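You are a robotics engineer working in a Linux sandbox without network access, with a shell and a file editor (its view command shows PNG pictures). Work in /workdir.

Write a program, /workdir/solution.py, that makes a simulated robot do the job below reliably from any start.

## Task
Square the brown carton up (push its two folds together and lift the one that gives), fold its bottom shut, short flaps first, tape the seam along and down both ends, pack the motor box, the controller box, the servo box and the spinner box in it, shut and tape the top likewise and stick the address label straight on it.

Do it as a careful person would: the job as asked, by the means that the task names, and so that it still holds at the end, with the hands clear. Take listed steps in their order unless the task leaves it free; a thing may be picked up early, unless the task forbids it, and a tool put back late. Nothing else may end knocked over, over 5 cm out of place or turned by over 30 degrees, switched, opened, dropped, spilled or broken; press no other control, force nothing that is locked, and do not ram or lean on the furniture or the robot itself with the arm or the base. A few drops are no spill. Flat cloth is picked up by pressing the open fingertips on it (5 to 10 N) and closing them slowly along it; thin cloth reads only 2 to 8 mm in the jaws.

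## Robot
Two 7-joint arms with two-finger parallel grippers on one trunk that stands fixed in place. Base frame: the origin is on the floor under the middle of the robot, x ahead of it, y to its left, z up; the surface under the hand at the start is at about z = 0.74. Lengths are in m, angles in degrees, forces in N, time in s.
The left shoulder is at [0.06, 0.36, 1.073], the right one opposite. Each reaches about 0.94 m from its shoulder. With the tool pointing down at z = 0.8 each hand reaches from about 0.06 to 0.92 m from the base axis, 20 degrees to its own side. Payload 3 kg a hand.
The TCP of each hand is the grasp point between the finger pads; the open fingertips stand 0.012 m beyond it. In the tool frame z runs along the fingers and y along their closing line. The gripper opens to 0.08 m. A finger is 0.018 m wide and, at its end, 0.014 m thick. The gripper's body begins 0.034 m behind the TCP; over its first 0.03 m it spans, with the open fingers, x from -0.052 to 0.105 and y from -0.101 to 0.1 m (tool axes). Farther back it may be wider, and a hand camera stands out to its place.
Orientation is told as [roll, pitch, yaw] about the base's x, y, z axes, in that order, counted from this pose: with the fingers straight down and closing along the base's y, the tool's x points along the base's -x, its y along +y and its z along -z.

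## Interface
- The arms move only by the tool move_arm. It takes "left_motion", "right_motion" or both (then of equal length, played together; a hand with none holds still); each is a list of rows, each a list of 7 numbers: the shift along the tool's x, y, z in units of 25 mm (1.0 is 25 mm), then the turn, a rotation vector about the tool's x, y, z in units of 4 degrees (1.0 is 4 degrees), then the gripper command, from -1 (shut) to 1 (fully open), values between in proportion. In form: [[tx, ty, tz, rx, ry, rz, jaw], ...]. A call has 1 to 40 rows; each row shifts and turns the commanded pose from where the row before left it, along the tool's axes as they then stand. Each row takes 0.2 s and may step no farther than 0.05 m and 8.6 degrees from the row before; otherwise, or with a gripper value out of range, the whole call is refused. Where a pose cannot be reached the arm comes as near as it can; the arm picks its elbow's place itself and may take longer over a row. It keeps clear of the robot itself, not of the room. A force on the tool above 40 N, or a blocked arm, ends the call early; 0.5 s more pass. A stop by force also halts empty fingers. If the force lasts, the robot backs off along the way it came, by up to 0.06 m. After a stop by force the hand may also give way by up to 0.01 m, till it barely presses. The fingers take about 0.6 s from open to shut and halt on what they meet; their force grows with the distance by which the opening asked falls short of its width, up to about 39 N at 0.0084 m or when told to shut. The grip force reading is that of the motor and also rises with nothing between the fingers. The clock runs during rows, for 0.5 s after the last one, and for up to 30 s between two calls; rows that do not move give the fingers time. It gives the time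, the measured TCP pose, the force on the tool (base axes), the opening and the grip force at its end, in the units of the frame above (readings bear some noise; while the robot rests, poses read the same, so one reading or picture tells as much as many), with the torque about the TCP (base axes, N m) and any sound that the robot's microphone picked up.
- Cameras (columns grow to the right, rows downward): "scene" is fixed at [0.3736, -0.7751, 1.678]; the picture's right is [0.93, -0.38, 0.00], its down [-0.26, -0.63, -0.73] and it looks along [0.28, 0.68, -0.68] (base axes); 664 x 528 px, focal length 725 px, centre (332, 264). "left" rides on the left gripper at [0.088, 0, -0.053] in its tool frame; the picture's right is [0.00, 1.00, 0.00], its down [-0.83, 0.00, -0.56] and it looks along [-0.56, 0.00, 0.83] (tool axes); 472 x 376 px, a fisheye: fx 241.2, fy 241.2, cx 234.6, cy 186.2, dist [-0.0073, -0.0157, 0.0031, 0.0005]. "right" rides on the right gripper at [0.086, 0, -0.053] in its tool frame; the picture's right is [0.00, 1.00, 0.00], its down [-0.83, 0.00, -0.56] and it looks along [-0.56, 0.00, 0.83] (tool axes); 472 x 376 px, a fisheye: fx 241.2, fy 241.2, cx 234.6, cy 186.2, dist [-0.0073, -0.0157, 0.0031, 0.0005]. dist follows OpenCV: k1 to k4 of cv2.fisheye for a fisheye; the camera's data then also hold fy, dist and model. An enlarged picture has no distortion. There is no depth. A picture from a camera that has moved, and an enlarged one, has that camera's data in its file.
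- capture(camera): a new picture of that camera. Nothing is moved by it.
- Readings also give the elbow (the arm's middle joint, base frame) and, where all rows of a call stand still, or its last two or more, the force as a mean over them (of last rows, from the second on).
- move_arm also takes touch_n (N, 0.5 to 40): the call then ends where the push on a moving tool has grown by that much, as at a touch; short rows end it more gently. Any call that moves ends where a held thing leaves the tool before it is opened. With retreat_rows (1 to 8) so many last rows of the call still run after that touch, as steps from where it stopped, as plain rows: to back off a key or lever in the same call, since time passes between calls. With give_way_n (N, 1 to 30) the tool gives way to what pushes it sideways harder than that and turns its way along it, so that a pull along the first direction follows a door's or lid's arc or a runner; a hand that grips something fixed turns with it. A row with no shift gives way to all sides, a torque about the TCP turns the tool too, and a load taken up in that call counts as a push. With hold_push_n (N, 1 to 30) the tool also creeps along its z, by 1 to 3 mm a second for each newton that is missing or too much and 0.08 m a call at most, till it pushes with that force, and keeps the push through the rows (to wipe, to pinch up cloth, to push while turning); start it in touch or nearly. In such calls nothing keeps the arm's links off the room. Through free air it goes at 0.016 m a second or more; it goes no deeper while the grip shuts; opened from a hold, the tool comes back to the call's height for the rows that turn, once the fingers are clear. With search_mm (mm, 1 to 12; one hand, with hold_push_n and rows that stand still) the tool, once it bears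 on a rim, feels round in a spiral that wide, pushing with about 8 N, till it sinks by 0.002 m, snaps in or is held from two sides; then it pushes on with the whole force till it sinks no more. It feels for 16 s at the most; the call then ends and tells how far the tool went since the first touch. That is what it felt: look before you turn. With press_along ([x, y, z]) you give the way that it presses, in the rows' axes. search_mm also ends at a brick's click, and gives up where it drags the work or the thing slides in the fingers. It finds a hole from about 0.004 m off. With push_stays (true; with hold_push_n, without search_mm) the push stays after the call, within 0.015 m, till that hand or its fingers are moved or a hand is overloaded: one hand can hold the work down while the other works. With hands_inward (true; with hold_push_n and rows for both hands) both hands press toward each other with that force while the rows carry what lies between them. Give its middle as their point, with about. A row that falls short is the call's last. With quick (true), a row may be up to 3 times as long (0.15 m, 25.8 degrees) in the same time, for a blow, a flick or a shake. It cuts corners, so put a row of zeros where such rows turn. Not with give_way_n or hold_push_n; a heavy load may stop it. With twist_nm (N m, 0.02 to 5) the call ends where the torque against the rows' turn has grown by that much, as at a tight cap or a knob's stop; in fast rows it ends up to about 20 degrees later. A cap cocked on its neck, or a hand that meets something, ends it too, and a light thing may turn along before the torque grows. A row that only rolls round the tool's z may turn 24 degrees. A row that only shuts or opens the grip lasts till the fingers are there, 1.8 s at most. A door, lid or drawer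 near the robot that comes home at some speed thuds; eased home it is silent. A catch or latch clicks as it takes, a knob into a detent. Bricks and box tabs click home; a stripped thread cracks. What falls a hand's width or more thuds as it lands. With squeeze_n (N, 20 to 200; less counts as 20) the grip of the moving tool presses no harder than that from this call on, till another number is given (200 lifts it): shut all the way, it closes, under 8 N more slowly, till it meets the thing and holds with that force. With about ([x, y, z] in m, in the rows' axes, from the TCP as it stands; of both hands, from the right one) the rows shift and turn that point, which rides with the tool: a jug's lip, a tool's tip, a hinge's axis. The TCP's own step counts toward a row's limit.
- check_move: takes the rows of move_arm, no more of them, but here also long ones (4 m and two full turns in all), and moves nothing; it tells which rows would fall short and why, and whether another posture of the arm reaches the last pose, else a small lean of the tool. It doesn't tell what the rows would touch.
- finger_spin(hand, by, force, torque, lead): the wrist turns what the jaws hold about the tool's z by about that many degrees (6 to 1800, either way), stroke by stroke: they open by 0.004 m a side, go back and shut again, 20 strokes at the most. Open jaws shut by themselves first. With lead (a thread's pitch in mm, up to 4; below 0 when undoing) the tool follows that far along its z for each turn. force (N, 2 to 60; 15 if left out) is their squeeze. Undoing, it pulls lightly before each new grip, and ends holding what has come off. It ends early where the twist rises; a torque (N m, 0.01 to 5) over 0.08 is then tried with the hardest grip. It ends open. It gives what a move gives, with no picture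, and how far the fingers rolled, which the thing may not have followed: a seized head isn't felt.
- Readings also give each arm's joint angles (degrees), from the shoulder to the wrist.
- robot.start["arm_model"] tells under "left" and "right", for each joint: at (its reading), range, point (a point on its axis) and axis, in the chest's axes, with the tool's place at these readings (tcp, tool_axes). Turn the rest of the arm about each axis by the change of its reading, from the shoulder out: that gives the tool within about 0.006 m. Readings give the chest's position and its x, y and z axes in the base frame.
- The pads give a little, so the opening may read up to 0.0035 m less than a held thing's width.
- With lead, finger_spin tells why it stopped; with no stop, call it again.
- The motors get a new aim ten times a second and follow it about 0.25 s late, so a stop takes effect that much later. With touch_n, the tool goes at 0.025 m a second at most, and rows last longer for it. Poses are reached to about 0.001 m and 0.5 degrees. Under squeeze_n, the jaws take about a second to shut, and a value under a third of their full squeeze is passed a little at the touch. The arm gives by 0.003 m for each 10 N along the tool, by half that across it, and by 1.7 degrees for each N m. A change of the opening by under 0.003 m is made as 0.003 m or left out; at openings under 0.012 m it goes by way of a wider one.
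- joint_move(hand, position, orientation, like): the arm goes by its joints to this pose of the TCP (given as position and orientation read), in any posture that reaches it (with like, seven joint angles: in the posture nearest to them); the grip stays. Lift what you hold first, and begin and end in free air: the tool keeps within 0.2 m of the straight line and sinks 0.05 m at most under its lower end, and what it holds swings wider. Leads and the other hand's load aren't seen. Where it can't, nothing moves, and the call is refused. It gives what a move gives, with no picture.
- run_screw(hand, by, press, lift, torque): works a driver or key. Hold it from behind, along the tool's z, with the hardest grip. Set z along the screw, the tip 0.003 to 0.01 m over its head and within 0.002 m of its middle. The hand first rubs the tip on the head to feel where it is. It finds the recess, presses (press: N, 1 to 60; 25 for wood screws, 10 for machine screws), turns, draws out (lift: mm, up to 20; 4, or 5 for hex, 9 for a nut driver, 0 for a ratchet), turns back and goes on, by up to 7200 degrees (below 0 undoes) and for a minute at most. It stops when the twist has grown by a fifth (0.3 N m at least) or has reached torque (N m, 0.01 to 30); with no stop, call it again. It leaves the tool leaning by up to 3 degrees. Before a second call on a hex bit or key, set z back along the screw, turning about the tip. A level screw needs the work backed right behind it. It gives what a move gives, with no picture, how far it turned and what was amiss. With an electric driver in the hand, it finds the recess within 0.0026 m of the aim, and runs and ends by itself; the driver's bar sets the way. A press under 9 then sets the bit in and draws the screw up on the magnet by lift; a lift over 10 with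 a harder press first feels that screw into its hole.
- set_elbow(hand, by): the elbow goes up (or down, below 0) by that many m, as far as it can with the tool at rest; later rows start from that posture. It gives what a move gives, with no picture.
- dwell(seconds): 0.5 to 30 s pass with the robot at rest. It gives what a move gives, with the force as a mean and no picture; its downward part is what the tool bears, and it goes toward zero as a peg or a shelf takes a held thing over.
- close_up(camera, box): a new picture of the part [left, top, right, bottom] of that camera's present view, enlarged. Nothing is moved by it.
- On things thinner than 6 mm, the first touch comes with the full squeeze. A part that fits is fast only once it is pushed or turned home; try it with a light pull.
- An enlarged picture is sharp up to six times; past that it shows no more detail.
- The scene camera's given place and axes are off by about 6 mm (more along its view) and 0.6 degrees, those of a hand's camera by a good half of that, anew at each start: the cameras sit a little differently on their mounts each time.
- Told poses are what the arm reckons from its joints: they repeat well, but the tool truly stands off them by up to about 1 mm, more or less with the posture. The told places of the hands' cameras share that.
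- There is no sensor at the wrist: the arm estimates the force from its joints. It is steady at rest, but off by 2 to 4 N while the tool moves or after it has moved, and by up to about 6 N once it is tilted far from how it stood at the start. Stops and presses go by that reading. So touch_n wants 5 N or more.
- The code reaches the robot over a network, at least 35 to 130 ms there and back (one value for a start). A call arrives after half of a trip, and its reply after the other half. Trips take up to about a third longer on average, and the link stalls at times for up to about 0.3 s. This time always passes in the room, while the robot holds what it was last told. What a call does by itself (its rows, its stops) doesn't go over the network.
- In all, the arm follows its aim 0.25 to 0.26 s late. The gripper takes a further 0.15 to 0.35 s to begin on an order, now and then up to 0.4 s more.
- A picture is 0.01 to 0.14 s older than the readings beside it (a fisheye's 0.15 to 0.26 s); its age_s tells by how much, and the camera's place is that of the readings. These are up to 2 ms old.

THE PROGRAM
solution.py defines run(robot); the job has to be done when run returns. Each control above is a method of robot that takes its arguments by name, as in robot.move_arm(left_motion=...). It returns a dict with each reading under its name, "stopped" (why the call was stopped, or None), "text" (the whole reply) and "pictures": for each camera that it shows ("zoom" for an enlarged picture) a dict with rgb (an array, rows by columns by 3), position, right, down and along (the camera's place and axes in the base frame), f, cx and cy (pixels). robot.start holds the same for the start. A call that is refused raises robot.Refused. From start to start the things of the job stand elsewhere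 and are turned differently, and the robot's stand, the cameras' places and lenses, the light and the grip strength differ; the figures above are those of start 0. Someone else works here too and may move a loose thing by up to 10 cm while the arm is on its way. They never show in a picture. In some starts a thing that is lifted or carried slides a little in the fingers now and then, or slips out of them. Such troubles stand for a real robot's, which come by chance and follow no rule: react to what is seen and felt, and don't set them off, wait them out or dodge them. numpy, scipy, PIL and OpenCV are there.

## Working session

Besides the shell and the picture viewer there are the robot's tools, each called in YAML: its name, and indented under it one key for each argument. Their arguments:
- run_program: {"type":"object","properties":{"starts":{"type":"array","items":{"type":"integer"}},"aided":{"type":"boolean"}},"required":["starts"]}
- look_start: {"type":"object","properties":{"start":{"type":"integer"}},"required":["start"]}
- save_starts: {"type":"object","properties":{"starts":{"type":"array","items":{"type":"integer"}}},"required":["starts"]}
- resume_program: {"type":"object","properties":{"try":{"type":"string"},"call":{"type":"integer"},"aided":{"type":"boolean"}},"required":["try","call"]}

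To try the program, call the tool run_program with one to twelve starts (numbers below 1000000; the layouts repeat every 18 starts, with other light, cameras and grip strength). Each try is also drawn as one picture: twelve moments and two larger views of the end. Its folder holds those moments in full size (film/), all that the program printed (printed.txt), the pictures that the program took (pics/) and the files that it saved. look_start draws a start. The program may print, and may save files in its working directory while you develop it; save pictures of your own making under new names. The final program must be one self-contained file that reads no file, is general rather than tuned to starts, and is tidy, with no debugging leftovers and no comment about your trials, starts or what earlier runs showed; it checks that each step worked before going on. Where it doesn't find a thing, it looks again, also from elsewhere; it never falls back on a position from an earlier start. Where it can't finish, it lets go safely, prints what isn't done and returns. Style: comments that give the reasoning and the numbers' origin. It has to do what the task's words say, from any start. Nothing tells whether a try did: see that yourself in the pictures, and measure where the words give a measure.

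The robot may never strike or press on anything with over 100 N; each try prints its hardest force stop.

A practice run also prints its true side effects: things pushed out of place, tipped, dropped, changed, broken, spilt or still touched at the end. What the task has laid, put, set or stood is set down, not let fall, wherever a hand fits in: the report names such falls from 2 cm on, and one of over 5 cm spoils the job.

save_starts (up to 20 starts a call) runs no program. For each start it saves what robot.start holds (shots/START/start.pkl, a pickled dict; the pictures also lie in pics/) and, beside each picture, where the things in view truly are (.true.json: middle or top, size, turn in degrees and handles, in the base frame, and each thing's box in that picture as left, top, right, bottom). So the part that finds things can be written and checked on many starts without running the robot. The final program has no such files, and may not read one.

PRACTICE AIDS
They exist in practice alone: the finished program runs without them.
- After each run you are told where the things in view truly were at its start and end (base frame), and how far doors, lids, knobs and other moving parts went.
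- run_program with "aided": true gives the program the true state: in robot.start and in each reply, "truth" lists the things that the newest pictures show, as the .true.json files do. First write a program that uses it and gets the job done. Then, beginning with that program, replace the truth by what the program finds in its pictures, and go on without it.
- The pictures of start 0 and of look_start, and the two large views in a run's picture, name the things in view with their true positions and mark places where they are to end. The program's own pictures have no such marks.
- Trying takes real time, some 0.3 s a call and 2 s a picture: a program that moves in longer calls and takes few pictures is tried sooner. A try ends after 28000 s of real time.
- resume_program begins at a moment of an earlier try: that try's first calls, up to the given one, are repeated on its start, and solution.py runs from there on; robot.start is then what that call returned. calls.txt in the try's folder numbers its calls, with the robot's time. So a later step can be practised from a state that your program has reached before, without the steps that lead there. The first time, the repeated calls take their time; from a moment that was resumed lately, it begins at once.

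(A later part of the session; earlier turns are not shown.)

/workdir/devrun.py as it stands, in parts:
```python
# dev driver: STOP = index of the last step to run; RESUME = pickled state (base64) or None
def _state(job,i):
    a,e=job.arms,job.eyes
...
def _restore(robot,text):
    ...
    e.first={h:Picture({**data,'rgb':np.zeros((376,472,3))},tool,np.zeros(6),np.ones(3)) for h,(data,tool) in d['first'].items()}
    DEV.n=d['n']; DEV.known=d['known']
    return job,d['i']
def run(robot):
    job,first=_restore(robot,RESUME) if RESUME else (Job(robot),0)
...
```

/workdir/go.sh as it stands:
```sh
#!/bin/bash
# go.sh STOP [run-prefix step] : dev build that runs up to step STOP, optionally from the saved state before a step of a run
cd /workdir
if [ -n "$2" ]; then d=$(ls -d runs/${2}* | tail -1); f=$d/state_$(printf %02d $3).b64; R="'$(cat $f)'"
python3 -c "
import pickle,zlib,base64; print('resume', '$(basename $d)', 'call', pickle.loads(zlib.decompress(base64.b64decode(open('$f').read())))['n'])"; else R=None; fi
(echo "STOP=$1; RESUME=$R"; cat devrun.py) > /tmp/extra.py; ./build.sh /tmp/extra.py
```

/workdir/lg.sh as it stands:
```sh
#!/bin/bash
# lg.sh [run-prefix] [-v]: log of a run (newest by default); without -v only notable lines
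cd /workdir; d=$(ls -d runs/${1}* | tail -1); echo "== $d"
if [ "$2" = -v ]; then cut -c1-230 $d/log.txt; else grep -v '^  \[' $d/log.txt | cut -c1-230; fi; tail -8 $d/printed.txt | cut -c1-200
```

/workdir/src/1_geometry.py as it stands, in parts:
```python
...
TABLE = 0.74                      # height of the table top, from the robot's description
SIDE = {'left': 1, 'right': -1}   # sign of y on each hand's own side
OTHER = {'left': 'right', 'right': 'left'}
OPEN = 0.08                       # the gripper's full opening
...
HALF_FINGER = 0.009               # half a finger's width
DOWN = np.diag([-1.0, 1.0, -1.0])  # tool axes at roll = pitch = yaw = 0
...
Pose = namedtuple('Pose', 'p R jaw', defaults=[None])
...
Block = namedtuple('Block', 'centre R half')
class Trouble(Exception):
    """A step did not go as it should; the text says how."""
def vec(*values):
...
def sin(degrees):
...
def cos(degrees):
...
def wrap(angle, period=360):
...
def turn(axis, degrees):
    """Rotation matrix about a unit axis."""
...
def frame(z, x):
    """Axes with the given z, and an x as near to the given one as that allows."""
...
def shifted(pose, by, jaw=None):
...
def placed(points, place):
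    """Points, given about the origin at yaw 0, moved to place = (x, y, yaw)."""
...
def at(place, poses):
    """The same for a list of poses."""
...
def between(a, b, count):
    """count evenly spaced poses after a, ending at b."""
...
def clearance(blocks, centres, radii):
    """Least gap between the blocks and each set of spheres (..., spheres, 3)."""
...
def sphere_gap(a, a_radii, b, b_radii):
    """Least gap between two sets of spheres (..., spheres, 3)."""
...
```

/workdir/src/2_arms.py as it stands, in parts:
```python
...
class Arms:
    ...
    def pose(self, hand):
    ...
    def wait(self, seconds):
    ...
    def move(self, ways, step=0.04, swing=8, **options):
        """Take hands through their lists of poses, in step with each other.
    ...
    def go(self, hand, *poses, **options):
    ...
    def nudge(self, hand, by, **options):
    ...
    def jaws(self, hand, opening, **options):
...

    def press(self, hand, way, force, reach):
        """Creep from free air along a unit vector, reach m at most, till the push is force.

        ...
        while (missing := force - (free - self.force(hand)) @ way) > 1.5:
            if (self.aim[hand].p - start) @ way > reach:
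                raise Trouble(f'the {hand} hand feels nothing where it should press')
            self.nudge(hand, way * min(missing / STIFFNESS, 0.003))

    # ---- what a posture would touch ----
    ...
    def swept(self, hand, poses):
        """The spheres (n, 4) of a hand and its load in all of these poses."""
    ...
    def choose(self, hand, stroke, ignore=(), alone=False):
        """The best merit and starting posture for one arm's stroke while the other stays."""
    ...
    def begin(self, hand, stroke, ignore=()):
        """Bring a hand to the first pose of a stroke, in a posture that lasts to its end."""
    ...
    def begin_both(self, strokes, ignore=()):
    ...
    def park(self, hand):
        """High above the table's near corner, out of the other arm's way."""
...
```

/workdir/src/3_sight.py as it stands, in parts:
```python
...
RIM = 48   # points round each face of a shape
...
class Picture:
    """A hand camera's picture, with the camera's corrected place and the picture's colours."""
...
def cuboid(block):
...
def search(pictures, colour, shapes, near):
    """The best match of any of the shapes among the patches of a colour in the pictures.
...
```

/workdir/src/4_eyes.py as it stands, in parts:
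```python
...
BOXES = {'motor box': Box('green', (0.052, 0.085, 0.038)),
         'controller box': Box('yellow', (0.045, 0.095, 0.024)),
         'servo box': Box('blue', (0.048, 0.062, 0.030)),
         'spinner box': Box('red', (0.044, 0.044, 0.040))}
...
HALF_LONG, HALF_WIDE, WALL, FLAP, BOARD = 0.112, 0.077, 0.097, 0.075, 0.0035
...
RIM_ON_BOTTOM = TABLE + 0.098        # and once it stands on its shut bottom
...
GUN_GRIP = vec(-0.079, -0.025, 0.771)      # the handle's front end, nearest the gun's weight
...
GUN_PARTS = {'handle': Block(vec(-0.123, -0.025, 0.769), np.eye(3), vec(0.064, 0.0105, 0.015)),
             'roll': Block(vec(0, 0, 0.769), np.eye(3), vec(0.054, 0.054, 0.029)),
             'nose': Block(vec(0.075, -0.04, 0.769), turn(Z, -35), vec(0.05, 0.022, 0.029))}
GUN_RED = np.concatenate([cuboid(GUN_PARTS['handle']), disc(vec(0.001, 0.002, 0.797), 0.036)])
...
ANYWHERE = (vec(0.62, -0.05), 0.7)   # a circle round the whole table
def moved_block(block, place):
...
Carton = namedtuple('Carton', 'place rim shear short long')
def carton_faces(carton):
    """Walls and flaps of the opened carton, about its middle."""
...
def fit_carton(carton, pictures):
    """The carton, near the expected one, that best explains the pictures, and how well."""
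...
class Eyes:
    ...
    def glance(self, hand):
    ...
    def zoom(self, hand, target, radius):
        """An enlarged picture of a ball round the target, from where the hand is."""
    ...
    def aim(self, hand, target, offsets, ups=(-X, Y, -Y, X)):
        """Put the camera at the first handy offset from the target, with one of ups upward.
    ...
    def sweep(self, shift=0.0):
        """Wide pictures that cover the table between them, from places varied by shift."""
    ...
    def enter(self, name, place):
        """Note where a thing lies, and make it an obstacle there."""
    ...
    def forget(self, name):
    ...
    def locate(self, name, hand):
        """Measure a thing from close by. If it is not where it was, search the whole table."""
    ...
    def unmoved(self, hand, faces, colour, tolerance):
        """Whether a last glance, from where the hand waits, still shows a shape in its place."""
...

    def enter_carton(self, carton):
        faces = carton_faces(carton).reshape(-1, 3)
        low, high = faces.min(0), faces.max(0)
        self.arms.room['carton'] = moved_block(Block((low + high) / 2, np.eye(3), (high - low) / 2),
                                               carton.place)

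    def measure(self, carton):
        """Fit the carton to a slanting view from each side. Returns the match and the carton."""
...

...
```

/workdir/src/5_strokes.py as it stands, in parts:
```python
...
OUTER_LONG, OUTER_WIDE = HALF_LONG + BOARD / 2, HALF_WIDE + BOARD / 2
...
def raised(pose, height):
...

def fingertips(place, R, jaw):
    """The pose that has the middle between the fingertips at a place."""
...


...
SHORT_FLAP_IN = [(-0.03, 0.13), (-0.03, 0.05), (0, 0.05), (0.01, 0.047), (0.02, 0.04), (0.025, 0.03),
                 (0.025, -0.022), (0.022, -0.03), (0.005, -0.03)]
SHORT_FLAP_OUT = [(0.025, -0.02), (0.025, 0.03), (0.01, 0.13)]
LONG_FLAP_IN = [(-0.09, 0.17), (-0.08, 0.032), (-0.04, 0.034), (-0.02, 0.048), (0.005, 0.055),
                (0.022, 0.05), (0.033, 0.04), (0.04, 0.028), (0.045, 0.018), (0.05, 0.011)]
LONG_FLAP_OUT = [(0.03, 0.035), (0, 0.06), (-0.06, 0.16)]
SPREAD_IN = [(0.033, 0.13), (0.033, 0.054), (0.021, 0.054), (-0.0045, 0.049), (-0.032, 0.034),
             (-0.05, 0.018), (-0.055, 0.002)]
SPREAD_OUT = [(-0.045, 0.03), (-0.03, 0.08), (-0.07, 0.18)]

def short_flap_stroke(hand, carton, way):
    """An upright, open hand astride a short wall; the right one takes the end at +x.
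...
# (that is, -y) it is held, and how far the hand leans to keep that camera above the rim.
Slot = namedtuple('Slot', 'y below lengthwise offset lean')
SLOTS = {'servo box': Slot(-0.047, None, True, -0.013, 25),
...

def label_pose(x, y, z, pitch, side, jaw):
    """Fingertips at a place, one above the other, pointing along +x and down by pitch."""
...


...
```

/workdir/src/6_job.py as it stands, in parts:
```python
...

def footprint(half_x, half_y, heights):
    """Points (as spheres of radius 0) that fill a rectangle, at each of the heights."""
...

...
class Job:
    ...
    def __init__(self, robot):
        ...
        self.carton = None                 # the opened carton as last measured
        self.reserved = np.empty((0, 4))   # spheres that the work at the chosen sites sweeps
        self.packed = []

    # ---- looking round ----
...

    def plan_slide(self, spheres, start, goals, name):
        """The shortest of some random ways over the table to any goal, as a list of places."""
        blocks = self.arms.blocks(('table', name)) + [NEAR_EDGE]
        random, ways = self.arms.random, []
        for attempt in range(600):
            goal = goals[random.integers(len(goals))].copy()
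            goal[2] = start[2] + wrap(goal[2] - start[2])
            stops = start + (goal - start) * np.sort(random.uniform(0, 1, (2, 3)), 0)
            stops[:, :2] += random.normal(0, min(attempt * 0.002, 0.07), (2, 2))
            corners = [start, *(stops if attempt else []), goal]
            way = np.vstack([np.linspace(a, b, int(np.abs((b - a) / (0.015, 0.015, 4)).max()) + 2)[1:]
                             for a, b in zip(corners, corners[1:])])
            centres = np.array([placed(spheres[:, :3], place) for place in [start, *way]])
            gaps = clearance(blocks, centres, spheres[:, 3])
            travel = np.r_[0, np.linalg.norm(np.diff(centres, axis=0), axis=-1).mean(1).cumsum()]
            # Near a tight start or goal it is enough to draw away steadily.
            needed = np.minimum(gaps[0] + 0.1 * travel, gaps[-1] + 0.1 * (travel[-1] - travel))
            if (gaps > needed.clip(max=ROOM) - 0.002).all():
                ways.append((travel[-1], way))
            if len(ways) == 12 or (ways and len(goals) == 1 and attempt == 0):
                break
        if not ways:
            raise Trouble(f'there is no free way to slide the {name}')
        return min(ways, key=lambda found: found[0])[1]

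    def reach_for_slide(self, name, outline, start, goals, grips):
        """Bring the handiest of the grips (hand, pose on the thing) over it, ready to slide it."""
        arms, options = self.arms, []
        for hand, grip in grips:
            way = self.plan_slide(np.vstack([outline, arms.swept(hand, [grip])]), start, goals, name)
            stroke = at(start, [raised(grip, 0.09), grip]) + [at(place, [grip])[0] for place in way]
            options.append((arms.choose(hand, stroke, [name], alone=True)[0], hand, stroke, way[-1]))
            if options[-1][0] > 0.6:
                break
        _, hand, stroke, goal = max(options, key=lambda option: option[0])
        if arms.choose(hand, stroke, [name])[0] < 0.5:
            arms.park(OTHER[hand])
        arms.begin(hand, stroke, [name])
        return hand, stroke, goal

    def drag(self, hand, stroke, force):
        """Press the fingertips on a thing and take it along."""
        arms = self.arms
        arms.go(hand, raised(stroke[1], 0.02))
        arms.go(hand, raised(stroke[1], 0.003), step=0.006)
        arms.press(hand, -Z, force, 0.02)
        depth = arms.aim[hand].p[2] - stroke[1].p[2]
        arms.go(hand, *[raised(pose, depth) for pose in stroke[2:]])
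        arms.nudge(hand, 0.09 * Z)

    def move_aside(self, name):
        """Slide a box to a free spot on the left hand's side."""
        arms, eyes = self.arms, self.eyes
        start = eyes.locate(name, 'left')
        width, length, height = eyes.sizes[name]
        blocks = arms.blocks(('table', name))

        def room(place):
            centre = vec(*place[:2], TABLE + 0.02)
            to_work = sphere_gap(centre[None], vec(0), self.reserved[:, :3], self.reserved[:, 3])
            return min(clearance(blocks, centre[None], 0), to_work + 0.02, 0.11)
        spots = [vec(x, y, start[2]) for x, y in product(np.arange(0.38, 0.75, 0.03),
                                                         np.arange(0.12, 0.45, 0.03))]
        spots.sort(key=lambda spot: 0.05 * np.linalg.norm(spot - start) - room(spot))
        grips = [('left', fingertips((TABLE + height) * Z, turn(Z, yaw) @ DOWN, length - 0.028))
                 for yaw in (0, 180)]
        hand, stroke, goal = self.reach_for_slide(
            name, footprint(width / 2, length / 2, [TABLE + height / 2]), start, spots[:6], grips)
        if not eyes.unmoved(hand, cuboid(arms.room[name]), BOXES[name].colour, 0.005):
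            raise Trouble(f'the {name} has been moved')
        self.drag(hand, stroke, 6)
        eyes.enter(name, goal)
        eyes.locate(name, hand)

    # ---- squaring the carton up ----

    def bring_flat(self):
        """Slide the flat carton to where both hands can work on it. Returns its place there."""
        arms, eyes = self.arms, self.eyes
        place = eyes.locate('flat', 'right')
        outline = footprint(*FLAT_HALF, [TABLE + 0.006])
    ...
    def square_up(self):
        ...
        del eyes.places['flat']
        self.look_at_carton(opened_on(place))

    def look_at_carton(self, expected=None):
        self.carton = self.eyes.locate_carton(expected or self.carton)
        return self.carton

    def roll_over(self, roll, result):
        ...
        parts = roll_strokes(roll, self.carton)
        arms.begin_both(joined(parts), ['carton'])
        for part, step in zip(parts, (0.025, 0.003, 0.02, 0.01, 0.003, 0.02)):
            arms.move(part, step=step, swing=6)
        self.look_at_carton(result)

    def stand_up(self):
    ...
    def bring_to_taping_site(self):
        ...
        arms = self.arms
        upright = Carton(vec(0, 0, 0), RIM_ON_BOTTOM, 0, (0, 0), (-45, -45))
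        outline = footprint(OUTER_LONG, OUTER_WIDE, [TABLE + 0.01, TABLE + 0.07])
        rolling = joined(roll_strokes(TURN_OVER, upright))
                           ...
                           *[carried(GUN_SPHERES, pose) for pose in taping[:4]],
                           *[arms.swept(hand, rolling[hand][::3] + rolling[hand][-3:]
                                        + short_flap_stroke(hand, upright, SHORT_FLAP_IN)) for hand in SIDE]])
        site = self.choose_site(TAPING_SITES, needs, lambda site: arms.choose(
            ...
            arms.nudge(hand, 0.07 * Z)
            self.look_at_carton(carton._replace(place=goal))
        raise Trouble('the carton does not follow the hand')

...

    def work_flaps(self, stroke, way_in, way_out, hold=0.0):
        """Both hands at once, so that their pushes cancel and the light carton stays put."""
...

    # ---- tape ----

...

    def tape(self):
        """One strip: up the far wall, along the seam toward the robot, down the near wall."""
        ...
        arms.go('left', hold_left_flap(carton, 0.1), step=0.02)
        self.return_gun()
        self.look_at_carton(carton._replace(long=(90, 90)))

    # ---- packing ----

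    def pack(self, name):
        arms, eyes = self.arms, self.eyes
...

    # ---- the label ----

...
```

```bash
cd /workdir
python3 - <<'E'
p='src/5_strokes.py'; s=open(p).read()
s=s.replace('''LONG_FLAP_IN = [(-0.09, 0.17), (-0.08, 0.032), (-0.04, 0.034), (-0.02, 0.048), (0.005, 0.055),
                (0.022, 0.05), (0.033, 0.04), (0.04, 0.028), (0.045, 0.018), (0.05, 0.011)]
''','''LONG_FLAP_IN = [(-0.02, 0.048), (0.005, 0.055), (0.022, 0.05), (0.033, 0.04), (0.04, 0.028),
                (0.045, 0.018), (0.05, 0.011)]
FROM_BESIDE = [(-0.06, 0.17), (-0.05, 0.04)]
FROM_BENEATH = [(-0.1, 0.17), (-0.095, 0.0), (-0.06, -0.002), (-0.052, 0.015), (-0.04, 0.034)]
''')
s=s.replace('''             (-0.05, 0.018), (-0.055, 0.002)]
SPREAD_OUT = [(-0.045, 0.03), (-0.03, 0.08), (-0.07, 0.18)]''','''             (-0.05, 0.018), (-0.055, 0.002), (-0.053, -0.018), (-0.046, -0.032), (-0.038, -0.041)]
SPREAD_OUT = [(-0.055, -0.02), (-0.06, 0.0), (-0.055, 0.04), (-0.07, 0.18)]''')
a=s.index("Slot = namedtuple"); b=s.index("def label_pose")
s=s[:a]+'''Slot = namedtuple('Slot', 'y below lengthwise offset depth')
SLOTS = {'motor box': Slot(0.03, None, False, 0.028, 0.006),
         'controller box': Slot(0.0255, 'motor box', False, 0.025, 0.006),
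         'servo box': Slot(-0.047, None, True, -0.013, -0.001),
         'spinner box': Slot(-0.051, 'servo box', False, -0.005, 0.006)}
CARTON_FLOOR = TABLE + BOARD


def box_pose(slot, foot, height, jaw):
    """The hand on a box that stands at the origin, with the jaws along x.

    It leans by 15 degrees, which keeps its camera above the carton's rim."""
    return Pose(vec(0, -slot.offset, foot + height - slot.depth),
                frame(vec(0, -sin(15), -cos(15)), -Y), jaw)


'''+s[b:]
open(p,'w').write(s)

p='src/4_eyes.py'; s=open(p).read()
a=s.index("    def measure(self, carton):")
s=s[:a]+'''    def measure(self, *states):
        """Fit each likely state of the carton to a slanting view from either side.

        Returns the best agreement and the carton that has it."""
        carton = states[0]
        self.enter_carton(*states)
        middle = vec(*carton.place[:2], ((carton.rim or RIM_ON_BOTTOM) + FLAP + TABLE) / 2)
        pictures = []
        for hand, side in SIDE.items():
            ways = [turn(Z, side * bearing) @ X for bearing in (125, 110, 140)]
            self.aim(hand, middle, [0.28 * way + 0.27 * Z for way in ways], ways[:1])
            pictures.append(self.zoom(hand, middle, 0.2))
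        return max((fit_carton(state, pictures) for state in states), key=lambda found: found[0])

    def locate_carton(self, *states):
        """Measure the carton. If it is not where it was, search the table for it."""
        for shift in (0.0, 0.04, -0.04):
            # A right fit agrees along 80 % of the outline or more, a misplaced one along half.
            agreement, carton = self.measure(*states)
            if agreement > 0.7:
                self.enter_carton(carton)
                return carton
            match, index, place = search(self.sweep(shift), 'card', [*map(carton_faces, states)], ANYWHERE)
            if match > 0.4:
                yaw = states[index].place[2] + wrap(place[2] - states[index].place[2], 180)
                states = [state._replace(place=vec(*place[:2], yaw)) for state in states]
        raise Trouble('the carton is not to be found as it was left')
'''
s=s.replace('''    def enter_carton(self, carton):
        faces = carton_faces(carton).reshape(-1, 3)
        low, high = faces.min(0), faces.max(0)
        self.arms.room['carton'] = moved_block(Block((low + high) / 2, np.eye(3), (high - low) / 2),
                                               carton.place)
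''','''    def enter_carton(self, *states):
        """Make the carton an obstacle, in each state that it may be in."""
        self.forget('carton')
        for index, carton in enumerate(states):
            faces = carton_faces(carton).reshape(-1, 3)
            low, high = faces.min(0), faces.max(0)
            self.arms.room[f'carton {index}'] = moved_block(
                Block((low + high) / 2, np.eye(3), (high - low) / 2), carton.place)
''')
open(p,'w').write(s)

p='src/6_job.py'; s=open(p).read()
s=s.replace('''    def look_at_carton(self, expected=None):
        self.carton = self.eyes.locate_carton(expected or self.carton)
        return self.carton
''','''    def look_at_carton(self):
        """Measure the carton, be it as the present step means to leave it or as it was before."""
        self.carton = self.eyes.locate_carton(*filter(None, (self.meant, self.carton)))
        self.meant = None
        return self.carton
''')
s=s.replace("        self.look_at_carton(opened_on(place))\n","        self.meant = opened_on(place)\n        self.look_at_carton()\n")
s=s.replace('''        arms.begin_both(joined(parts), ['carton'])
        for part''','''        arms.begin_both(joined(parts), ['carton'])
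        self.eyes.glance('right')
        self.meant = result
        for part''').replace("        self.look_at_carton(result)\n","        self.look_at_carton()\n")
s=s.replace("            self.look_at_carton(carton._replace(place=goal))\n","            self.carton = carton._replace(place=goal)\n            self.look_at_carton()\n")
a=s.index("    def work_flaps("); b=s.index("    # ---- tape ----")
s=s[:a]+'''    def work_flaps(self, stroke, way_in, way_out, hold, **result):
        """Both hands at once, so that their pushes cancel and the light carton stays put."""
        arms = self.arms
        arms.begin_both(both(stroke, self.carton, way_in + way_out), ['carton'])
        self.eyes.glance('right')
        self.meant = self.carton._replace(**result)
        arms.move(both(stroke, self.carton, way_in[1:2]), step=0.025)
        arms.move(both(stroke, self.carton, way_in[2:]), step=0.008)
        arms.wait(hold)
        arms.move(both(stroke, self.carton, way_out), step=0.015)
        return self.look_at_carton()

    def fold_short_flaps(self):
        carton = self.work_flaps(short_flap_stroke, SHORT_FLAP_IN, SHORT_FLAP_OUT, 3, shear=0, short=(98, 98))
        if min(carton.short) < 80:
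            raise Trouble('the short flaps do not stay down')

    def fold_long_flaps(self):
        approach = FROM_BENEATH if min(self.carton.long) < -15 else FROM_BESIDE
        carton = self.work_flaps(long_flap_stroke, approach + LONG_FLAP_IN, LONG_FLAP_OUT, 0.5, long=(40, 40))
        if min(carton.long) < 25:
            raise Trouble('the long flaps do not stay leaning in')

    def spread_long_flaps(self):
        carton = self.work_flaps(spread_stroke, SPREAD_IN, SPREAD_OUT, 1, long=(-70, -70))
        if max(carton.long) > -45:
            raise Trouble('the long flaps do not stay spread')

'''+s[b:]
s=s.replace("        self.look_at_carton(carton._replace(long=(90, 90)))\n","        self.meant = carton._replace(long=(90, 90))\n        self.look_at_carton()\n")
s=s.replace("        self.reserved = np.empty((0, 4))","        self.meant = None                  # and as the present step is to leave it\n        self.reserved = np.empty((0, 4))")
open(p,'w').write(s)
p='devrun.py'; s=open(p).read()
s=s.replace("def _state(job,i):","DEFAULTS={'job.meant':None}\ndef _state(job,i):")
open(p,'w').write(s)
E
./go.sh 12 056 8
```

```text
resume 056_start15 call 276
```

resume_program:
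  try: "056_start15"
  call: 276
  aided: true

```text
start 15: the program ran to its end; ended at 492 s after 36 calls; force stops 0; side effects: none; picture: runs/057_start15/film.png
truly, at the start (base frame, m): brown carton middle [0.557, -0.014, 0.742], turned -97.0 degrees; motor box middle [0.553, 0.176, 0.759], turned 133.0 degrees; brown carton inside top [0.515, -0.009, 0.818], turned -97.0 degrees; controller box middle [0.615, 0.366, 0.752], turned 172.0 degrees; servo box middle [0.74, 0.17, 0.755], turned 126.0 degrees; spinner box middle [0.753, 0.278, 0.76], turned 90.0 degrees; address label middle [0.868, 0.314, 0.815], turned -92.0 degrees; brown carton back wall middle [0.538, -0.163, 0.751], turned to 178.0 degrees (shut 90.0, open 0.0); brown carton back top flap middle [0.624, -0.174, 0.751], turned to 0.0 degrees (shut 90.0, open 0.0); brown carton back bottom flap middle [0.452, -0.152, 0.751], turned to 0.0 degrees (shut 90.0, open 0.0); brown carton front top flap middle [0.643, -0.025, 0.742], turned to 0.0 degrees (shut 90.0, open 0.0); brown carton left wall middle [0.561, 0.021, 0.748], turned to 2.0 degrees (shut 90.0, open 0.0); brown carton front bottom flap middle [0.471, -0.003, 0.742], turned to 0.0 degrees (shut 90.0, open 0.0); brown carton left top flap middle [0.643, 0.01, 0.748], turned to 0.0 degrees (shut 90.0, open 0.0); brown carton left bottom flap middle [0.48, 0.031, 0.748], turned to 0.0 degrees (shut 90.0, open 0.0); red tape gun middle [0.641, -0.413, 0.769], turned 35.0 degrees
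truly, at the end (base frame, m): brown carton middle [0.579, -0.086, 0.79], turned 170.0 degrees; motor box middle [0.553, 0.176, 0.759], turned 133.0 degrees; brown carton inside top [0.592, -0.01, 0.748], turned 170.0 degrees; controller box middle [0.615, 0.366, 0.752], turned 172.0 degrees; servo box middle [0.74, 0.17, 0.755], turned 126.0 degrees; spinner box middle [0.753, 0.278, 0.76], turned 90.0 degrees; address label middle [0.868, 0.314, 0.815], turned -92.0 degrees; brown carton back top flap middle [0.605, 0.103, 0.848], turned to -75.4 degrees (shut 90.0, open 0.0); brown carton back wall middle [0.599, 0.066, 0.79], turned to 92.6 degrees (shut 90.0, open 0.0); brown carton right top flap middle [0.479, 0.009, 0.872], turned to -0.0 degrees (shut 90.0, open 0.0); brown carton right wall middle [0.479, 0.009, 0.79], turned to 87.4 degrees (shut 90.0, open 0.0); brown carton back bottom flap middle [0.593, 0.029, 0.742], turned to 90.3 degrees (shut 90.0, open 0.0); brown carton right bottom flap middle [0.517, 0.004, 0.751], turned to 97.7 degrees (shut 90.0, open 0.0); brown carton left top flap middle [0.699, -0.029, 0.872], turned to 0.0 degrees (shut 90.0, open 0.0); brown carton left bottom flap middle [0.662, -0.024, 0.751], turned to 97.3 degrees (shut 90.0, open 0.0); brown carton front bottom flap middle [0.586, -0.048, 0.742], turned to 90.4 degrees (shut 90.0, open 0.0)
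truly, parts that move: brown carton back wall turns from 90 (shut) to 0 (open) degrees: 178 at the start, 92.6 to 178 on the way, 92.6 at the end; brown carton back top flap turns from 90 (shut) to 0 (open) degrees: 0 at the start, -137.1 to 0.8 on the way, -75.4 at the end; brown carton back bottom flap turns from 90 (shut) to 0 (open) degrees: 0 at the start, 0 to 90.5 on the way, 90.3 at the end; brown carton front top flap turns from 90 (shut) to 0 (open) degrees: 0 at the start, -136.9 to 1.2 on the way, -75.3 at the end; brown carton left wall turns from 90 (shut) to 0 (open) degrees: 2 at the start, 2 to 87.4 on the way, 87.4 at the end; brown carton front bottom flap turns from 90 (shut) to 0 (open) degrees: 0 at the start, 0 to 90.6 on the way, 90.4 at the end; brown carton left top flap turns from 90 (shut) to 0 (open) degrees: 0 at the start, 0 to 0 on the way, 0 at the end; brown carton left bottom flap turns from 90 (shut) to 0 (open) degrees: 0 at the start, 0 to 100.5 on the way, 97.3 at the end
```

```bash
cd /workdir; ./lg.sh 057 -v | grep -v '^  \[[0-9]*\][d]' | cut -c1-150
```

```text
== runs/057_start15
== 8 spread the top flaps (after call 276, t=437.7, real 0)
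  [277]j R 521,-119,1062 F0,-2,-0 w70 q16,-12,8,139,44,37,-12  | kt=1 fb=90 ft=1 lb=99 lw=87 rb=99 C=579,-86,790,y170,t90
  [278]j R 551,-85,1027 F-0,-3,-1 w70 q15,-1,9,133,57,37,28  | 
  [279]j R 581,-53,983 F-1,-2,-1 w70 q24,10,1,126,71,37,69  | 
  [280]j L 527,102,1057 F-1,-1,1 w70 q16,-8,8,135,37,41,-11  | 
  [281]j L 562,67,1023 F1,-3,2 w70 q16,5,8,124,46,47,27  | 
  [282]j L 596,33,982 F1,-3,1 w70 q16,18,7,114,56,53,65  | kb=90
  [283]m L 596,34,983 F-0,-2,2 w80 R 581,-55,983 F-1,-1,-0 w80  | 
  [286]m L 596,34,907 F0,-3,3 w80 R 581,-54,908 F0,0,-2 w80  | 
  [287]m L 609,106,815 F-0,2,7 w80 R 569,-126,815 F-2,-3,4 w80  | kt=-137 ft=-137 lb=97 rb=98 C=580,-86,790,y170,t90
  [289]m L 614,136,1033 F1,-2,2 w80 R 564,-156,1034 F1,-1,-2 w80  | kt=-75 ft=-75 C=579,-86,790,y170,t90
  [290]j L 571,135,1049 F1,-3,1 w80 q12,1,3,125,42,55,27  | 
  [291]j L 528,137,1068 F-0,-4,1 w80 q20,-10,1,135,32,45,-10  | 
  [292]j L 486,136,1088 F2,-2,0 w80 q24,-22,2,146,23,34,-46  | 
  [295]j R 534,-156,1048 F1,-1,-2 w80 q17,-9,-0,138,49,44,30  | 
  [296]j R 508,-157,1066 F0,1,-0 w80 q20,-16,0,143,36,40,-10  | 
  [297]j R 486,-156,1087 F1,-1,-1 w80 q24,-23,-1,148,23,35,-48  | 
carton 0.88 [  0.589  -0.011 -10.211] sh-3 [-0. -0.] [-73. -72.] err 0.3,-0.8,-0.2 true lw87 [98, 97, 90, 90, 0, 0, -75, -75]
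== 9 pack the motor box (after call 299, t=476.5, real 15)
  [300]j R 477,-236,1091 F1,0,-0 w80 q14,-26,0,146,12,50,-22  | 
  [301]j R 449,-330,1100 F2,0,0 w80 q4,-29,0,143,0,66,4  | 
  [302]m R 451,-329,1100 F1,-0,0 w80  | 
  [303]j L 513,165,1026 F0,-3,2 w80 q18,-12,3,145,33,32,-12  | 
  [304]j L 530,203,962 F-0,-2,2 w80 q14,-4,3,144,40,30,23  | 
  [305]j L 536,246,896 F0,-2,3 w80 q12,6,0,143,49,28,57  | 
spot motor box 0.99 [  0.552   0.175 132.747] err -0.6,-0.9,-0.3
  [308]j L 534,245,896 F0,-2,2 w80 q12,6,0,143,49,28,57  | 
spot motor box 0.99 [  0.552   0.175 132.719] err -0.7,-0.7,-0.3
  [311]j R 450,-330,1100 F2,-0,-0 w80 q4,-29,0,143,0,66,4  | 
  [312]m R 450,-329,1100 F1,-0,-1 w80  | 
FAILED Trouble('the left arm has no posture for its next stroke') 
END 312 492.1 real 21
```

```bash
cd /workdir; python3 - <<'E'
p='src/4_eyes.py'; s=open(p).read()
a=s.index("    def enter_carton(self, *states):"); b=s.index("    def measure(self, *states):")
s=s[:a]+'''    def enter_carton(self, *states):
        """Make the carton an obstacle, in each state that it may be in."""
        self.forget('carton')
        for index, carton in enumerate(states):
            faces = carton_faces(carton)
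            # Of each side's three faces the second is its upper flap.
            parts = [(np.delete(faces, np.s_[1::3], 0), np.eye(3))]
            parts += [(flap, frame(flap[RIM // 4 - 1] - flap[0], flap[RIM // 2] - flap[0]))
                      for flap in faces[1::3]]
            for part, (points, R) in enumerate(parts):
                local = points.reshape(-1, 3) @ R
                low, high = local.min(0) - BOARD / 2, local.max(0) + BOARD / 2
                self.arms.room[f'carton {index} {part}'] = moved_block(
                    Block(R @ (low + high) / 2, R, (high - low) / 2), carton.place)

'''+s[b:]
open(p,'w').write(s)

p='src/6_job.py'; s=open(p).read()
a=s.index("    def plan_slide("); b=s.index("    def drag(")
s=s[:a]+'''    def plan_slide(self, spheres, start, goals, name):
        """The shortest of some random ways over the table to any goal: a list of places, or None."""
        blocks = self.arms.blocks(('table', name)) + [NEAR_EDGE]
        random, ways = self.arms.random, []
        for attempt in range(600):
            goal = goals[random.integers(len(goals))].copy()
            goal[2] = start[2] + wrap(goal[2] - start[2])
            stops = start + (goal - start) * np.sort(random.uniform(0, 1, (2, 3)), 0)
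            stops[:, :2] += random.normal(0, min(attempt * 0.002, 0.07), (2, 2))
            corners = [start, *(stops if attempt else []), goal]
            way = np.vstack([np.linspace(a, b, int(np.abs((b - a) / (0.015, 0.015, 4)).max()) + 2)[1:]
                             for a, b in zip(corners, corners[1:])])
            centres = np.array([placed(spheres[:, :3], place) for place in [start, *way]])
            gaps = clearance(blocks, centres, spheres[:, 3])
            travel = np.r_[0, np.linalg.norm(np.diff(centres, axis=0), axis=-1).mean(1).cumsum()]
            # Near a tight start or goal it is enough to draw away steadily.
            needed = np.minimum(gaps[0] + 0.1 * travel, max(gaps[-1], 0) + 0.1 * (travel[-1] - travel))
            if (gaps > needed.clip(max=ROOM) - 0.002).all():
                ways.append((travel[-1], way))
            if len(ways) == 12 or (ways and len(goals) == 1 and attempt == 0):
                break
        return min(ways, key=lambda found: found[0])[1] if ways else None

    def reach_for_slide(self, name, outline, start, goals, grips):
        """Bring the handiest of the grips (hand, pose on the thing) over it, ready to slide it."""
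        arms, options = self.arms, []
        for hand, grip in grips:
            stroke = at(start, [backed(grip, 0.09), grip])
            if arms.gap(arms.swept(hand, between(*stroke, 4)), ('table', name)) < ROOM / 2:
                continue
            way = self.plan_slide(np.vstack([outline, arms.swept(hand, [grip])]), start, goals, name)
            if way is not None:
                stroke += [at(place, [grip])[0] for place in way]
                options.append((arms.choose(hand, stroke, [name], alone=True)[0], hand, stroke, way[-1]))
                if options[-1][0] > 0.6 - 0.04 * len(options):
                    break
        if not options:
            raise Trouble(f'there is no free way to slide the {name}')
        _, hand, stroke, goal = max(options, key=lambda option: option[0])
        if arms.choose(hand, stroke, [name])[0] < 0.5:
            arms.park(OTHER[hand])
        arms.begin(hand, stroke, [name])
        return hand, stroke, goal

'''+s[b:]
a=s.index("    def drag("); b=s.index("    # ---- squaring the carton up ----")
s=s[:a]+'''    def drag(self, hand, stroke, force):
        """Press the fingertips on a thing and take it along."""
        arms = self.arms
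        arms.go(hand, backed(stroke[1], 0.02))
        arms.go(hand, raised(stroke[1], 0.003), step=0.006)
        arms.press(hand, -Z, force, 0.02)
        depth = arms.aim[hand].p[2] - stroke[1].p[2]
        arms.go(hand, *[raised(pose, depth) for pose in stroke[2:]])
        arms.go(hand, backed(stroke[-1], 0.09))

    def picks(self, name, place):
        """The ways to pick a box up as its slot requires: (gap to other things, stroke) for each."""
        slot, (width, length, height) = SLOTS[name], self.eyes.sizes[name]
        grip = box_pose(slot, TABLE, height, min((length if slot.lengthwise else width) + 0.02, OPEN))
        strokes = [at(place + vec(0, 0, 90 * quarter), [raised(grip, 0.08), grip, raised(grip, 0.15)])
                   for quarter in range(4) if width == length or quarter % 2 == slot.lengthwise]
        return [(self.arms.gap(self.arms.swept('left', between(*stroke[1:], 5) + stroke[1:2]),
                               ('table', name)), stroke) for stroke in strokes]

    def move_aside(self, name):
        """Slide a box to a spot on the left hand's side that is free and where it can be picked up."""
        arms, eyes = self.arms, self.eyes
        start = eyes.locate(name, 'left')
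        width, length, height = eyes.sizes[name]
        outline = footprint(width / 2, length / 2, [TABLE + height / 2])

        def worth(spot):
            spheres = spheres_at(spot, outline)
            to_work = sphere_gap(spheres[:, :3], spheres[:, 3], self.reserved[:, :3], self.reserved[:, 3])
            room = min(arms.gap(spheres, ('table', name)) - 0.015, to_work,
                       max(gap for gap, _ in self.picks(name, spot)) + 0.02)
            return min(room, 0.035) - 0.05 * np.linalg.norm(spot - start)
        spots = [vec(x, y, start[2]) for x, y in product(np.arange(0.37, 0.78, 0.025),
                                                         np.arange(0.12, 0.46, 0.025))]
        spots = sorted(spots, key=worth, reverse=True)[:6]
        # Spread along the box the fingers also keep it from turning; shut, they fit in any way round.
        grips = [fingertips((TABLE + height) * Z, turn(Z, yaw) @ DOWN, length - 0.028) for yaw in (0, 180)]
        grips += [fingertips((TABLE + height + HALF_FINGER * sin(lean)) * Z,
                             turn(Z, yaw - start[2]) @ turn(Y, -lean) @ DOWN, 0.014)
                  for lean in (0, 25) for yaw in (-90, 90, 0, -45, 45, -135, 135)]
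        hand, stroke, goal = self.reach_for_slide(name, outline, start, spots,
                                                  [('left', grip) for grip in grips])
        if not eyes.unmoved(hand, cuboid(arms.room[name]), BOXES[name].colour, 0.005):
            raise Trouble(f'the {name} has been moved')
        self.drag(hand, stroke, 6)
        eyes.enter(name, goal)
        eyes.locate(name, hand)

'''+s[b:]

s=s.replace('''        upright = Carton(vec(0, 0, 0), RIM_ON_BOTTOM, 0, (0, 0), (-45, -45))
''','''        upright = Carton(vec(0, 0, 0), RIM_ON_BOTTOM, 0, (0, 0), (SPREAD, SPREAD))
''')
s=s.replace('''                           *[arms.swept(hand, rolling[hand][::3] + rolling[hand][-3:]
                                        + short_flap_stroke(hand, upright, SHORT_FLAP_IN)) for hand in SIDE]])''','''                           footprint(OUTER_LONG, OUTER_WIDE + FLAP, [TABLE + 0.01]),
                           *[arms.swept(hand, rolling[hand][::3] + rolling[hand][-3:]
                                        + short_flap_stroke(hand, upright, SHORT_FLAP_IN)
                                        + spread_stroke(hand, upright, SPREAD_IN[-4:])
                                        + long_flap_stroke(hand, upright, FROM_BENEATH)) for hand in SIDE]])''')
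s=s.replace("long=(-70, -70))","long=(SPREAD, SPREAD))").replace("if max(carton.long) > -45:","if max(carton.long) > -55:")

a=s.index("    # ---- tape ----"); b=s.index("    def tape(self):")
s=s[:a]+'''    # ---- taking and putting back ----

    def take(self, hand, name, stroke, faces, colour, width, squeeze):
        """Grip a thing by the stroke (over it, on it, lifted), after a last glance at it."""
        arms = self.arms
        arms.begin(hand, stroke, [name])
        if not self.eyes.unmoved(hand, faces, colour, 0.004):
            raise Trouble(f'the {name} has been moved')
        arms.go(hand, raised(stroke[1], 0.035))
        arms.go(hand, stroke[1], step=0.008)
        arms.jaws(hand, 0, squeeze_n=squeeze)
        if abs(arms.width(hand) - width) > 0.005:
            arms.jaws(hand, stroke[1].jaw)
            raise Trouble(f'the {name} is not between the fingers')
        self.held[hand] = Held(name, stroke[1], width)
        self.eyes.forget(name)
        self.eyes.glance(hand)
        arms.go(hand, stroke[2]._replace(jaw=0), step=0.02)
        self.check_hold(hand)

    def check_hold(self, hand):
        held = self.held[hand]
        if self.arms.width(hand) < held.width / 2:
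            self.released(hand)
            raise Trouble(f'the {held.name} has slipped out of the fingers')

    def released(self, hand):
        del self.held[hand]
        self.arms.load[hand] = np.empty((0, 4))

    def set_down(self, hand, pose, opening):
        """Lower what a hand holds till it stands, at about this pose, and open the fingers."""
        arms = self.arms
        arms.go(hand, raised(pose, 0.012)._replace(jaw=0), step=0.012)
        self.check_hold(hand)
        arms.press(hand, -Z, 5, 0.014, must=False)
        arms.jaws(hand, opening)
        self.released(hand)

    def put_back(self, hand):
        arms, held = self.arms, self.held[hand]
        arms.begin(hand, [raised(held.grip, height)._replace(jaw=0) for height in (0.15, 0)])
        self.eyes.glance(hand)
        self.set_down(hand, held.grip, held.grip.jaw)
        self.eyes.enter(held.name, self.eyes.places[held.name])
        arms.nudge(hand, 0.12 * Z)

    # ---- tape ----

    def take_gun(self):
        place = self.eyes.locate('gun', 'right')
        grip = Pose(GUN_GRIP, DOWN, 0.06)
        self.take('right', 'gun', at(place, [raised(grip, 0.1), grip, raised(grip, 0.22)]),
                  placed(GUN_RED[:6], place), 'red', 2 * GUN_PARTS['handle'].half[1], 200)
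        self.arms.load['right'] = GUN_SPHERES

'''+s[b:]
s=s.replace("        self.return_gun()\n","        self.put_back('right')\n")
a=s.index("    def pack(self, name):"); b=s.index("    # ---- the label ----")
s=s[:a]+'''    def take_box(self, name):
        arms, eyes = self.arms, self.eyes
        for _ in range(3):
            place = eyes.locate(name, 'left')
            merit, stroke = max(((min(arms.choose('left', stroke, [name])[0], gap / ROOM), stroke)
                                 for gap, stroke in self.picks(name, place)), key=lambda option: option[0])
            if merit > 0.2:
                break
            self.move_aside(name)
        else:
            raise Trouble(f'the fingers have no room round the {name}')
        body = cuboid(arms.room[name])
        self.take('left', name, stroke, body, BOXES[name].colour, eyes.sizes[name][SLOTS[name].lengthwise], 25)
        points = (body[:, ::6].reshape(-1, 3) - stroke[1].p) @ stroke[1].R
        arms.load['left'] = np.column_stack([points, np.full(len(points), 0.005)])

    def pack(self, name):
        arms, eyes, carton, slot = self.arms, self.eyes, self.carton, SLOTS[name]
        arms.park('right')
        self.take_box(name)
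        foot = CARTON_FLOOR + (eyes.sizes[slot.below][2] if slot.below else 0)
        final = shifted(box_pose(slot, foot, eyes.sizes[name][2], 0), slot.y * Y)
        # It passes the rim 7 mm nearer the middle, where nothing is in its way yet.
        inward = -0.007 * np.sign(slot.y) * Y
        stroke = at(carton.place, [shifted(final, inward + (carton.rim + FLAP + 0.03 - foot) * Z),
                                   shifted(final, inward + (carton.rim - 0.013 - foot) * Z),
                                   raised(final, carton.rim - 0.016 - foot), final])
        arms.begin('left', stroke, ['carton'])
        self.check_hold('left')
        eyes.glance('left')
        arms.go('left', stroke[1], step=0.02)
        arms.go('left', stroke[2], step=0.004)
        self.set_down('left', stroke[3], min(self.held['left'].width + 0.016, OPEN))
        arms.go('left', stroke[0]._replace(jaw=None), step=0.02)
        eyes.glance('left')
        self.packed.append(name)

'''+s[b:]
s=s.replace("        self.packed = []\n","        self.held = {}                     # hand -> what it holds\n        self.packed = []\n")
s=s.replace("def footprint(","# A thing in a hand: its name, the pose at which it was gripped, and its width between the jaws.\nHeld = namedtuple('Held', 'name grip width')\n\n\ndef footprint(",1)
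open(p,'w').write(s)

p='src/5_strokes.py'; s=open(p).read()
s=s.replace('''def fingertips(''','''def backed(pose, distance):
    return shifted(pose, -distance * pose.R[:, 2])


def fingertips(''',1)
s=s.replace("SPREAD_IN = [","SPREAD = -75   # bent out to 137 degrees, the long flaps come back to this\nSPREAD_IN = [")
open(p,'w').write(s)
p='src/2_arms.py'; s=open(p).read()
s=s.replace("def press(self, hand, way, force, reach):","def press(self, hand, way, force, reach, must=True):")
s=s.replace('''            if (self.aim[hand].p - start) @ way > reach:
                raise''','''            if (self.aim[hand].p - start) @ way > reach:
                if not must:
                    return
                raise''')
open(p,'w').write(s)
p='devrun.py'; s=open(p).read()
s=s.replace("DEFAULTS={'job.meant':None}","DEFAULTS={'job.meant':None,'job.held':{}}")
s=s.replace("    DEV.n=d['n']; DEV.known=d['known']\n","    DEV.n=d['n']; DEV.known=d['known']\n    if job.carton: e.enter_carton(job.carton)\n")
open(p,'w').write(s)
E
./go.sh 13 057 9
```

```text
resume 057_start15 call 299
```

resume_program:
  try: "057_start15"
  call: 299
  aided: true

```text
start 15: the program ran to its end; ended at 487 s after 10 calls; force stops 0; side effects: none; picture: runs/058_start15/film.png
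truly, at the start (base frame, m): brown carton middle [0.557, -0.014, 0.742], turned -97.0 degrees; motor box middle [0.553, 0.176, 0.759], turned 133.0 degrees; brown carton inside top [0.515, -0.009, 0.818], turned -97.0 degrees; controller box middle [0.615, 0.366, 0.752], turned 172.0 degrees; servo box middle [0.74, 0.17, 0.755], turned 126.0 degrees; spinner box middle [0.753, 0.278, 0.76], turned 90.0 degrees; address label middle [0.868, 0.314, 0.815], turned -92.0 degrees; brown carton back wall middle [0.538, -0.163, 0.751], turned to 178.0 degrees (shut 90.0, open 0.0); brown carton back top flap middle [0.624, -0.174, 0.751], turned to 0.0 degrees (shut 90.0, open 0.0); brown carton back bottom flap middle [0.452, -0.152, 0.751], turned to 0.0 degrees (shut 90.0, open 0.0); brown carton front top flap middle [0.643, -0.025, 0.742], turned to 0.0 degrees (shut 90.0, open 0.0); brown carton left wall middle [0.561, 0.021, 0.748], turned to 2.0 degrees (shut 90.0, open 0.0); brown carton front bottom flap middle [0.471, -0.003, 0.742], turned to 0.0 degrees (shut 90.0, open 0.0); brown carton left top flap middle [0.643, 0.01, 0.748], turned to 0.0 degrees (shut 90.0, open 0.0); brown carton left bottom flap middle [0.48, 0.031, 0.748], turned to 0.0 degrees (shut 90.0, open 0.0); red tape gun middle [0.641, -0.413, 0.769], turned 35.0 degrees
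truly, at the end (base frame, m): brown carton middle [0.579, -0.086, 0.79], turned 170.0 degrees; motor box middle [0.553, 0.176, 0.759], turned 133.0 degrees; brown carton inside top [0.592, -0.01, 0.748], turned 170.0 degrees; controller box middle [0.615, 0.366, 0.752], turned 172.0 degrees; servo box middle [0.74, 0.17, 0.755], turned 126.0 degrees; spinner box middle [0.753, 0.278, 0.76], turned 90.0 degrees; address label middle [0.868, 0.314, 0.815], turned -92.0 degrees; brown carton back top flap middle [0.605, 0.103, 0.848], turned to -75.4 degrees (shut 90.0, open 0.0); brown carton back wall middle [0.599, 0.066, 0.79], turned to 92.6 degrees (shut 90.0, open 0.0); brown carton right top flap middle [0.479, 0.009, 0.872], turned to -0.0 degrees (shut 90.0, open 0.0); brown carton back bottom flap middle [0.593, 0.029, 0.742], turned to 90.3 degrees (shut 90.0, open 0.0); brown carton left top flap middle [0.699, -0.029, 0.872], turned to 0.0 degrees (shut 90.0, open 0.0); brown carton right wall middle [0.479, 0.009, 0.79], turned to 87.4 degrees (shut 90.0, open 0.0); brown carton right bottom flap middle [0.517, 0.004, 0.751], turned to 97.7 degrees (shut 90.0, open 0.0); brown carton left wall middle [0.699, -0.029, 0.79], turned to 87.4 degrees (shut 90.0, open 0.0); brown carton left bottom flap middle [0.662, -0.024, 0.751], turned to 97.3 degrees (shut 90.0, open 0.0)
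truly, parts that move: brown carton back wall turns from 90 (shut) to 0 (open) degrees: 178 at the start, 92.6 to 178 on the way, 92.6 at the end; brown carton back top flap turns from 90 (shut) to 0 (open) degrees: 0 at the start, -137.1 to 0.6 on the way, -75.4 at the end; brown carton back bottom flap turns from 90 (shut) to 0 (open) degrees: 0 at the start, 0 to 90.3 on the way, 90.3 at the end; brown carton front top flap turns from 90 (shut) to 0 (open) degrees: 0 at the start, -136.9 to 0.6 on the way, -75.3 at the end; brown carton left wall turns from 90 (shut) to 0 (open) degrees: 2 at the start, 2 to 87.4 on the way, 87.4 at the end; brown carton front bottom flap turns from 90 (shut) to 0 (open) degrees: 0 at the start, 0 to 90.4 on the way, 90.4 at the end; brown carton left top flap turns from 90 (shut) to 0 (open) degrees: 0 at the start, 0 to 0 on the way, 0 at the end; brown carton left bottom flap turns from 90 (shut) to 0 (open) degrees: 0 at the start, 0 to 98.6 on the way, 97.3 at the end
```

```bash
cd /workdir; ./lg.sh 058 -v | grep -v '^  \[[0-9]*\][jd]' | cut -c1-150
```

```text
== runs/058_start15
== 9 pack the motor box (after call 299, t=476.6, real 0)
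  [302]m R 450,-330,1101 F0,-0,-1 w80  | 
spot motor box 0.98 [  0.553   0.175 312.72 ] err 0.0,-0.8,-0.3
spot motor box 0.99 [  0.553   0.175 312.709] err 0.1,-0.8,-0.3
FAILED Trouble('there is no free way to slide the motor box') 
END 309 487.3 real 7
```

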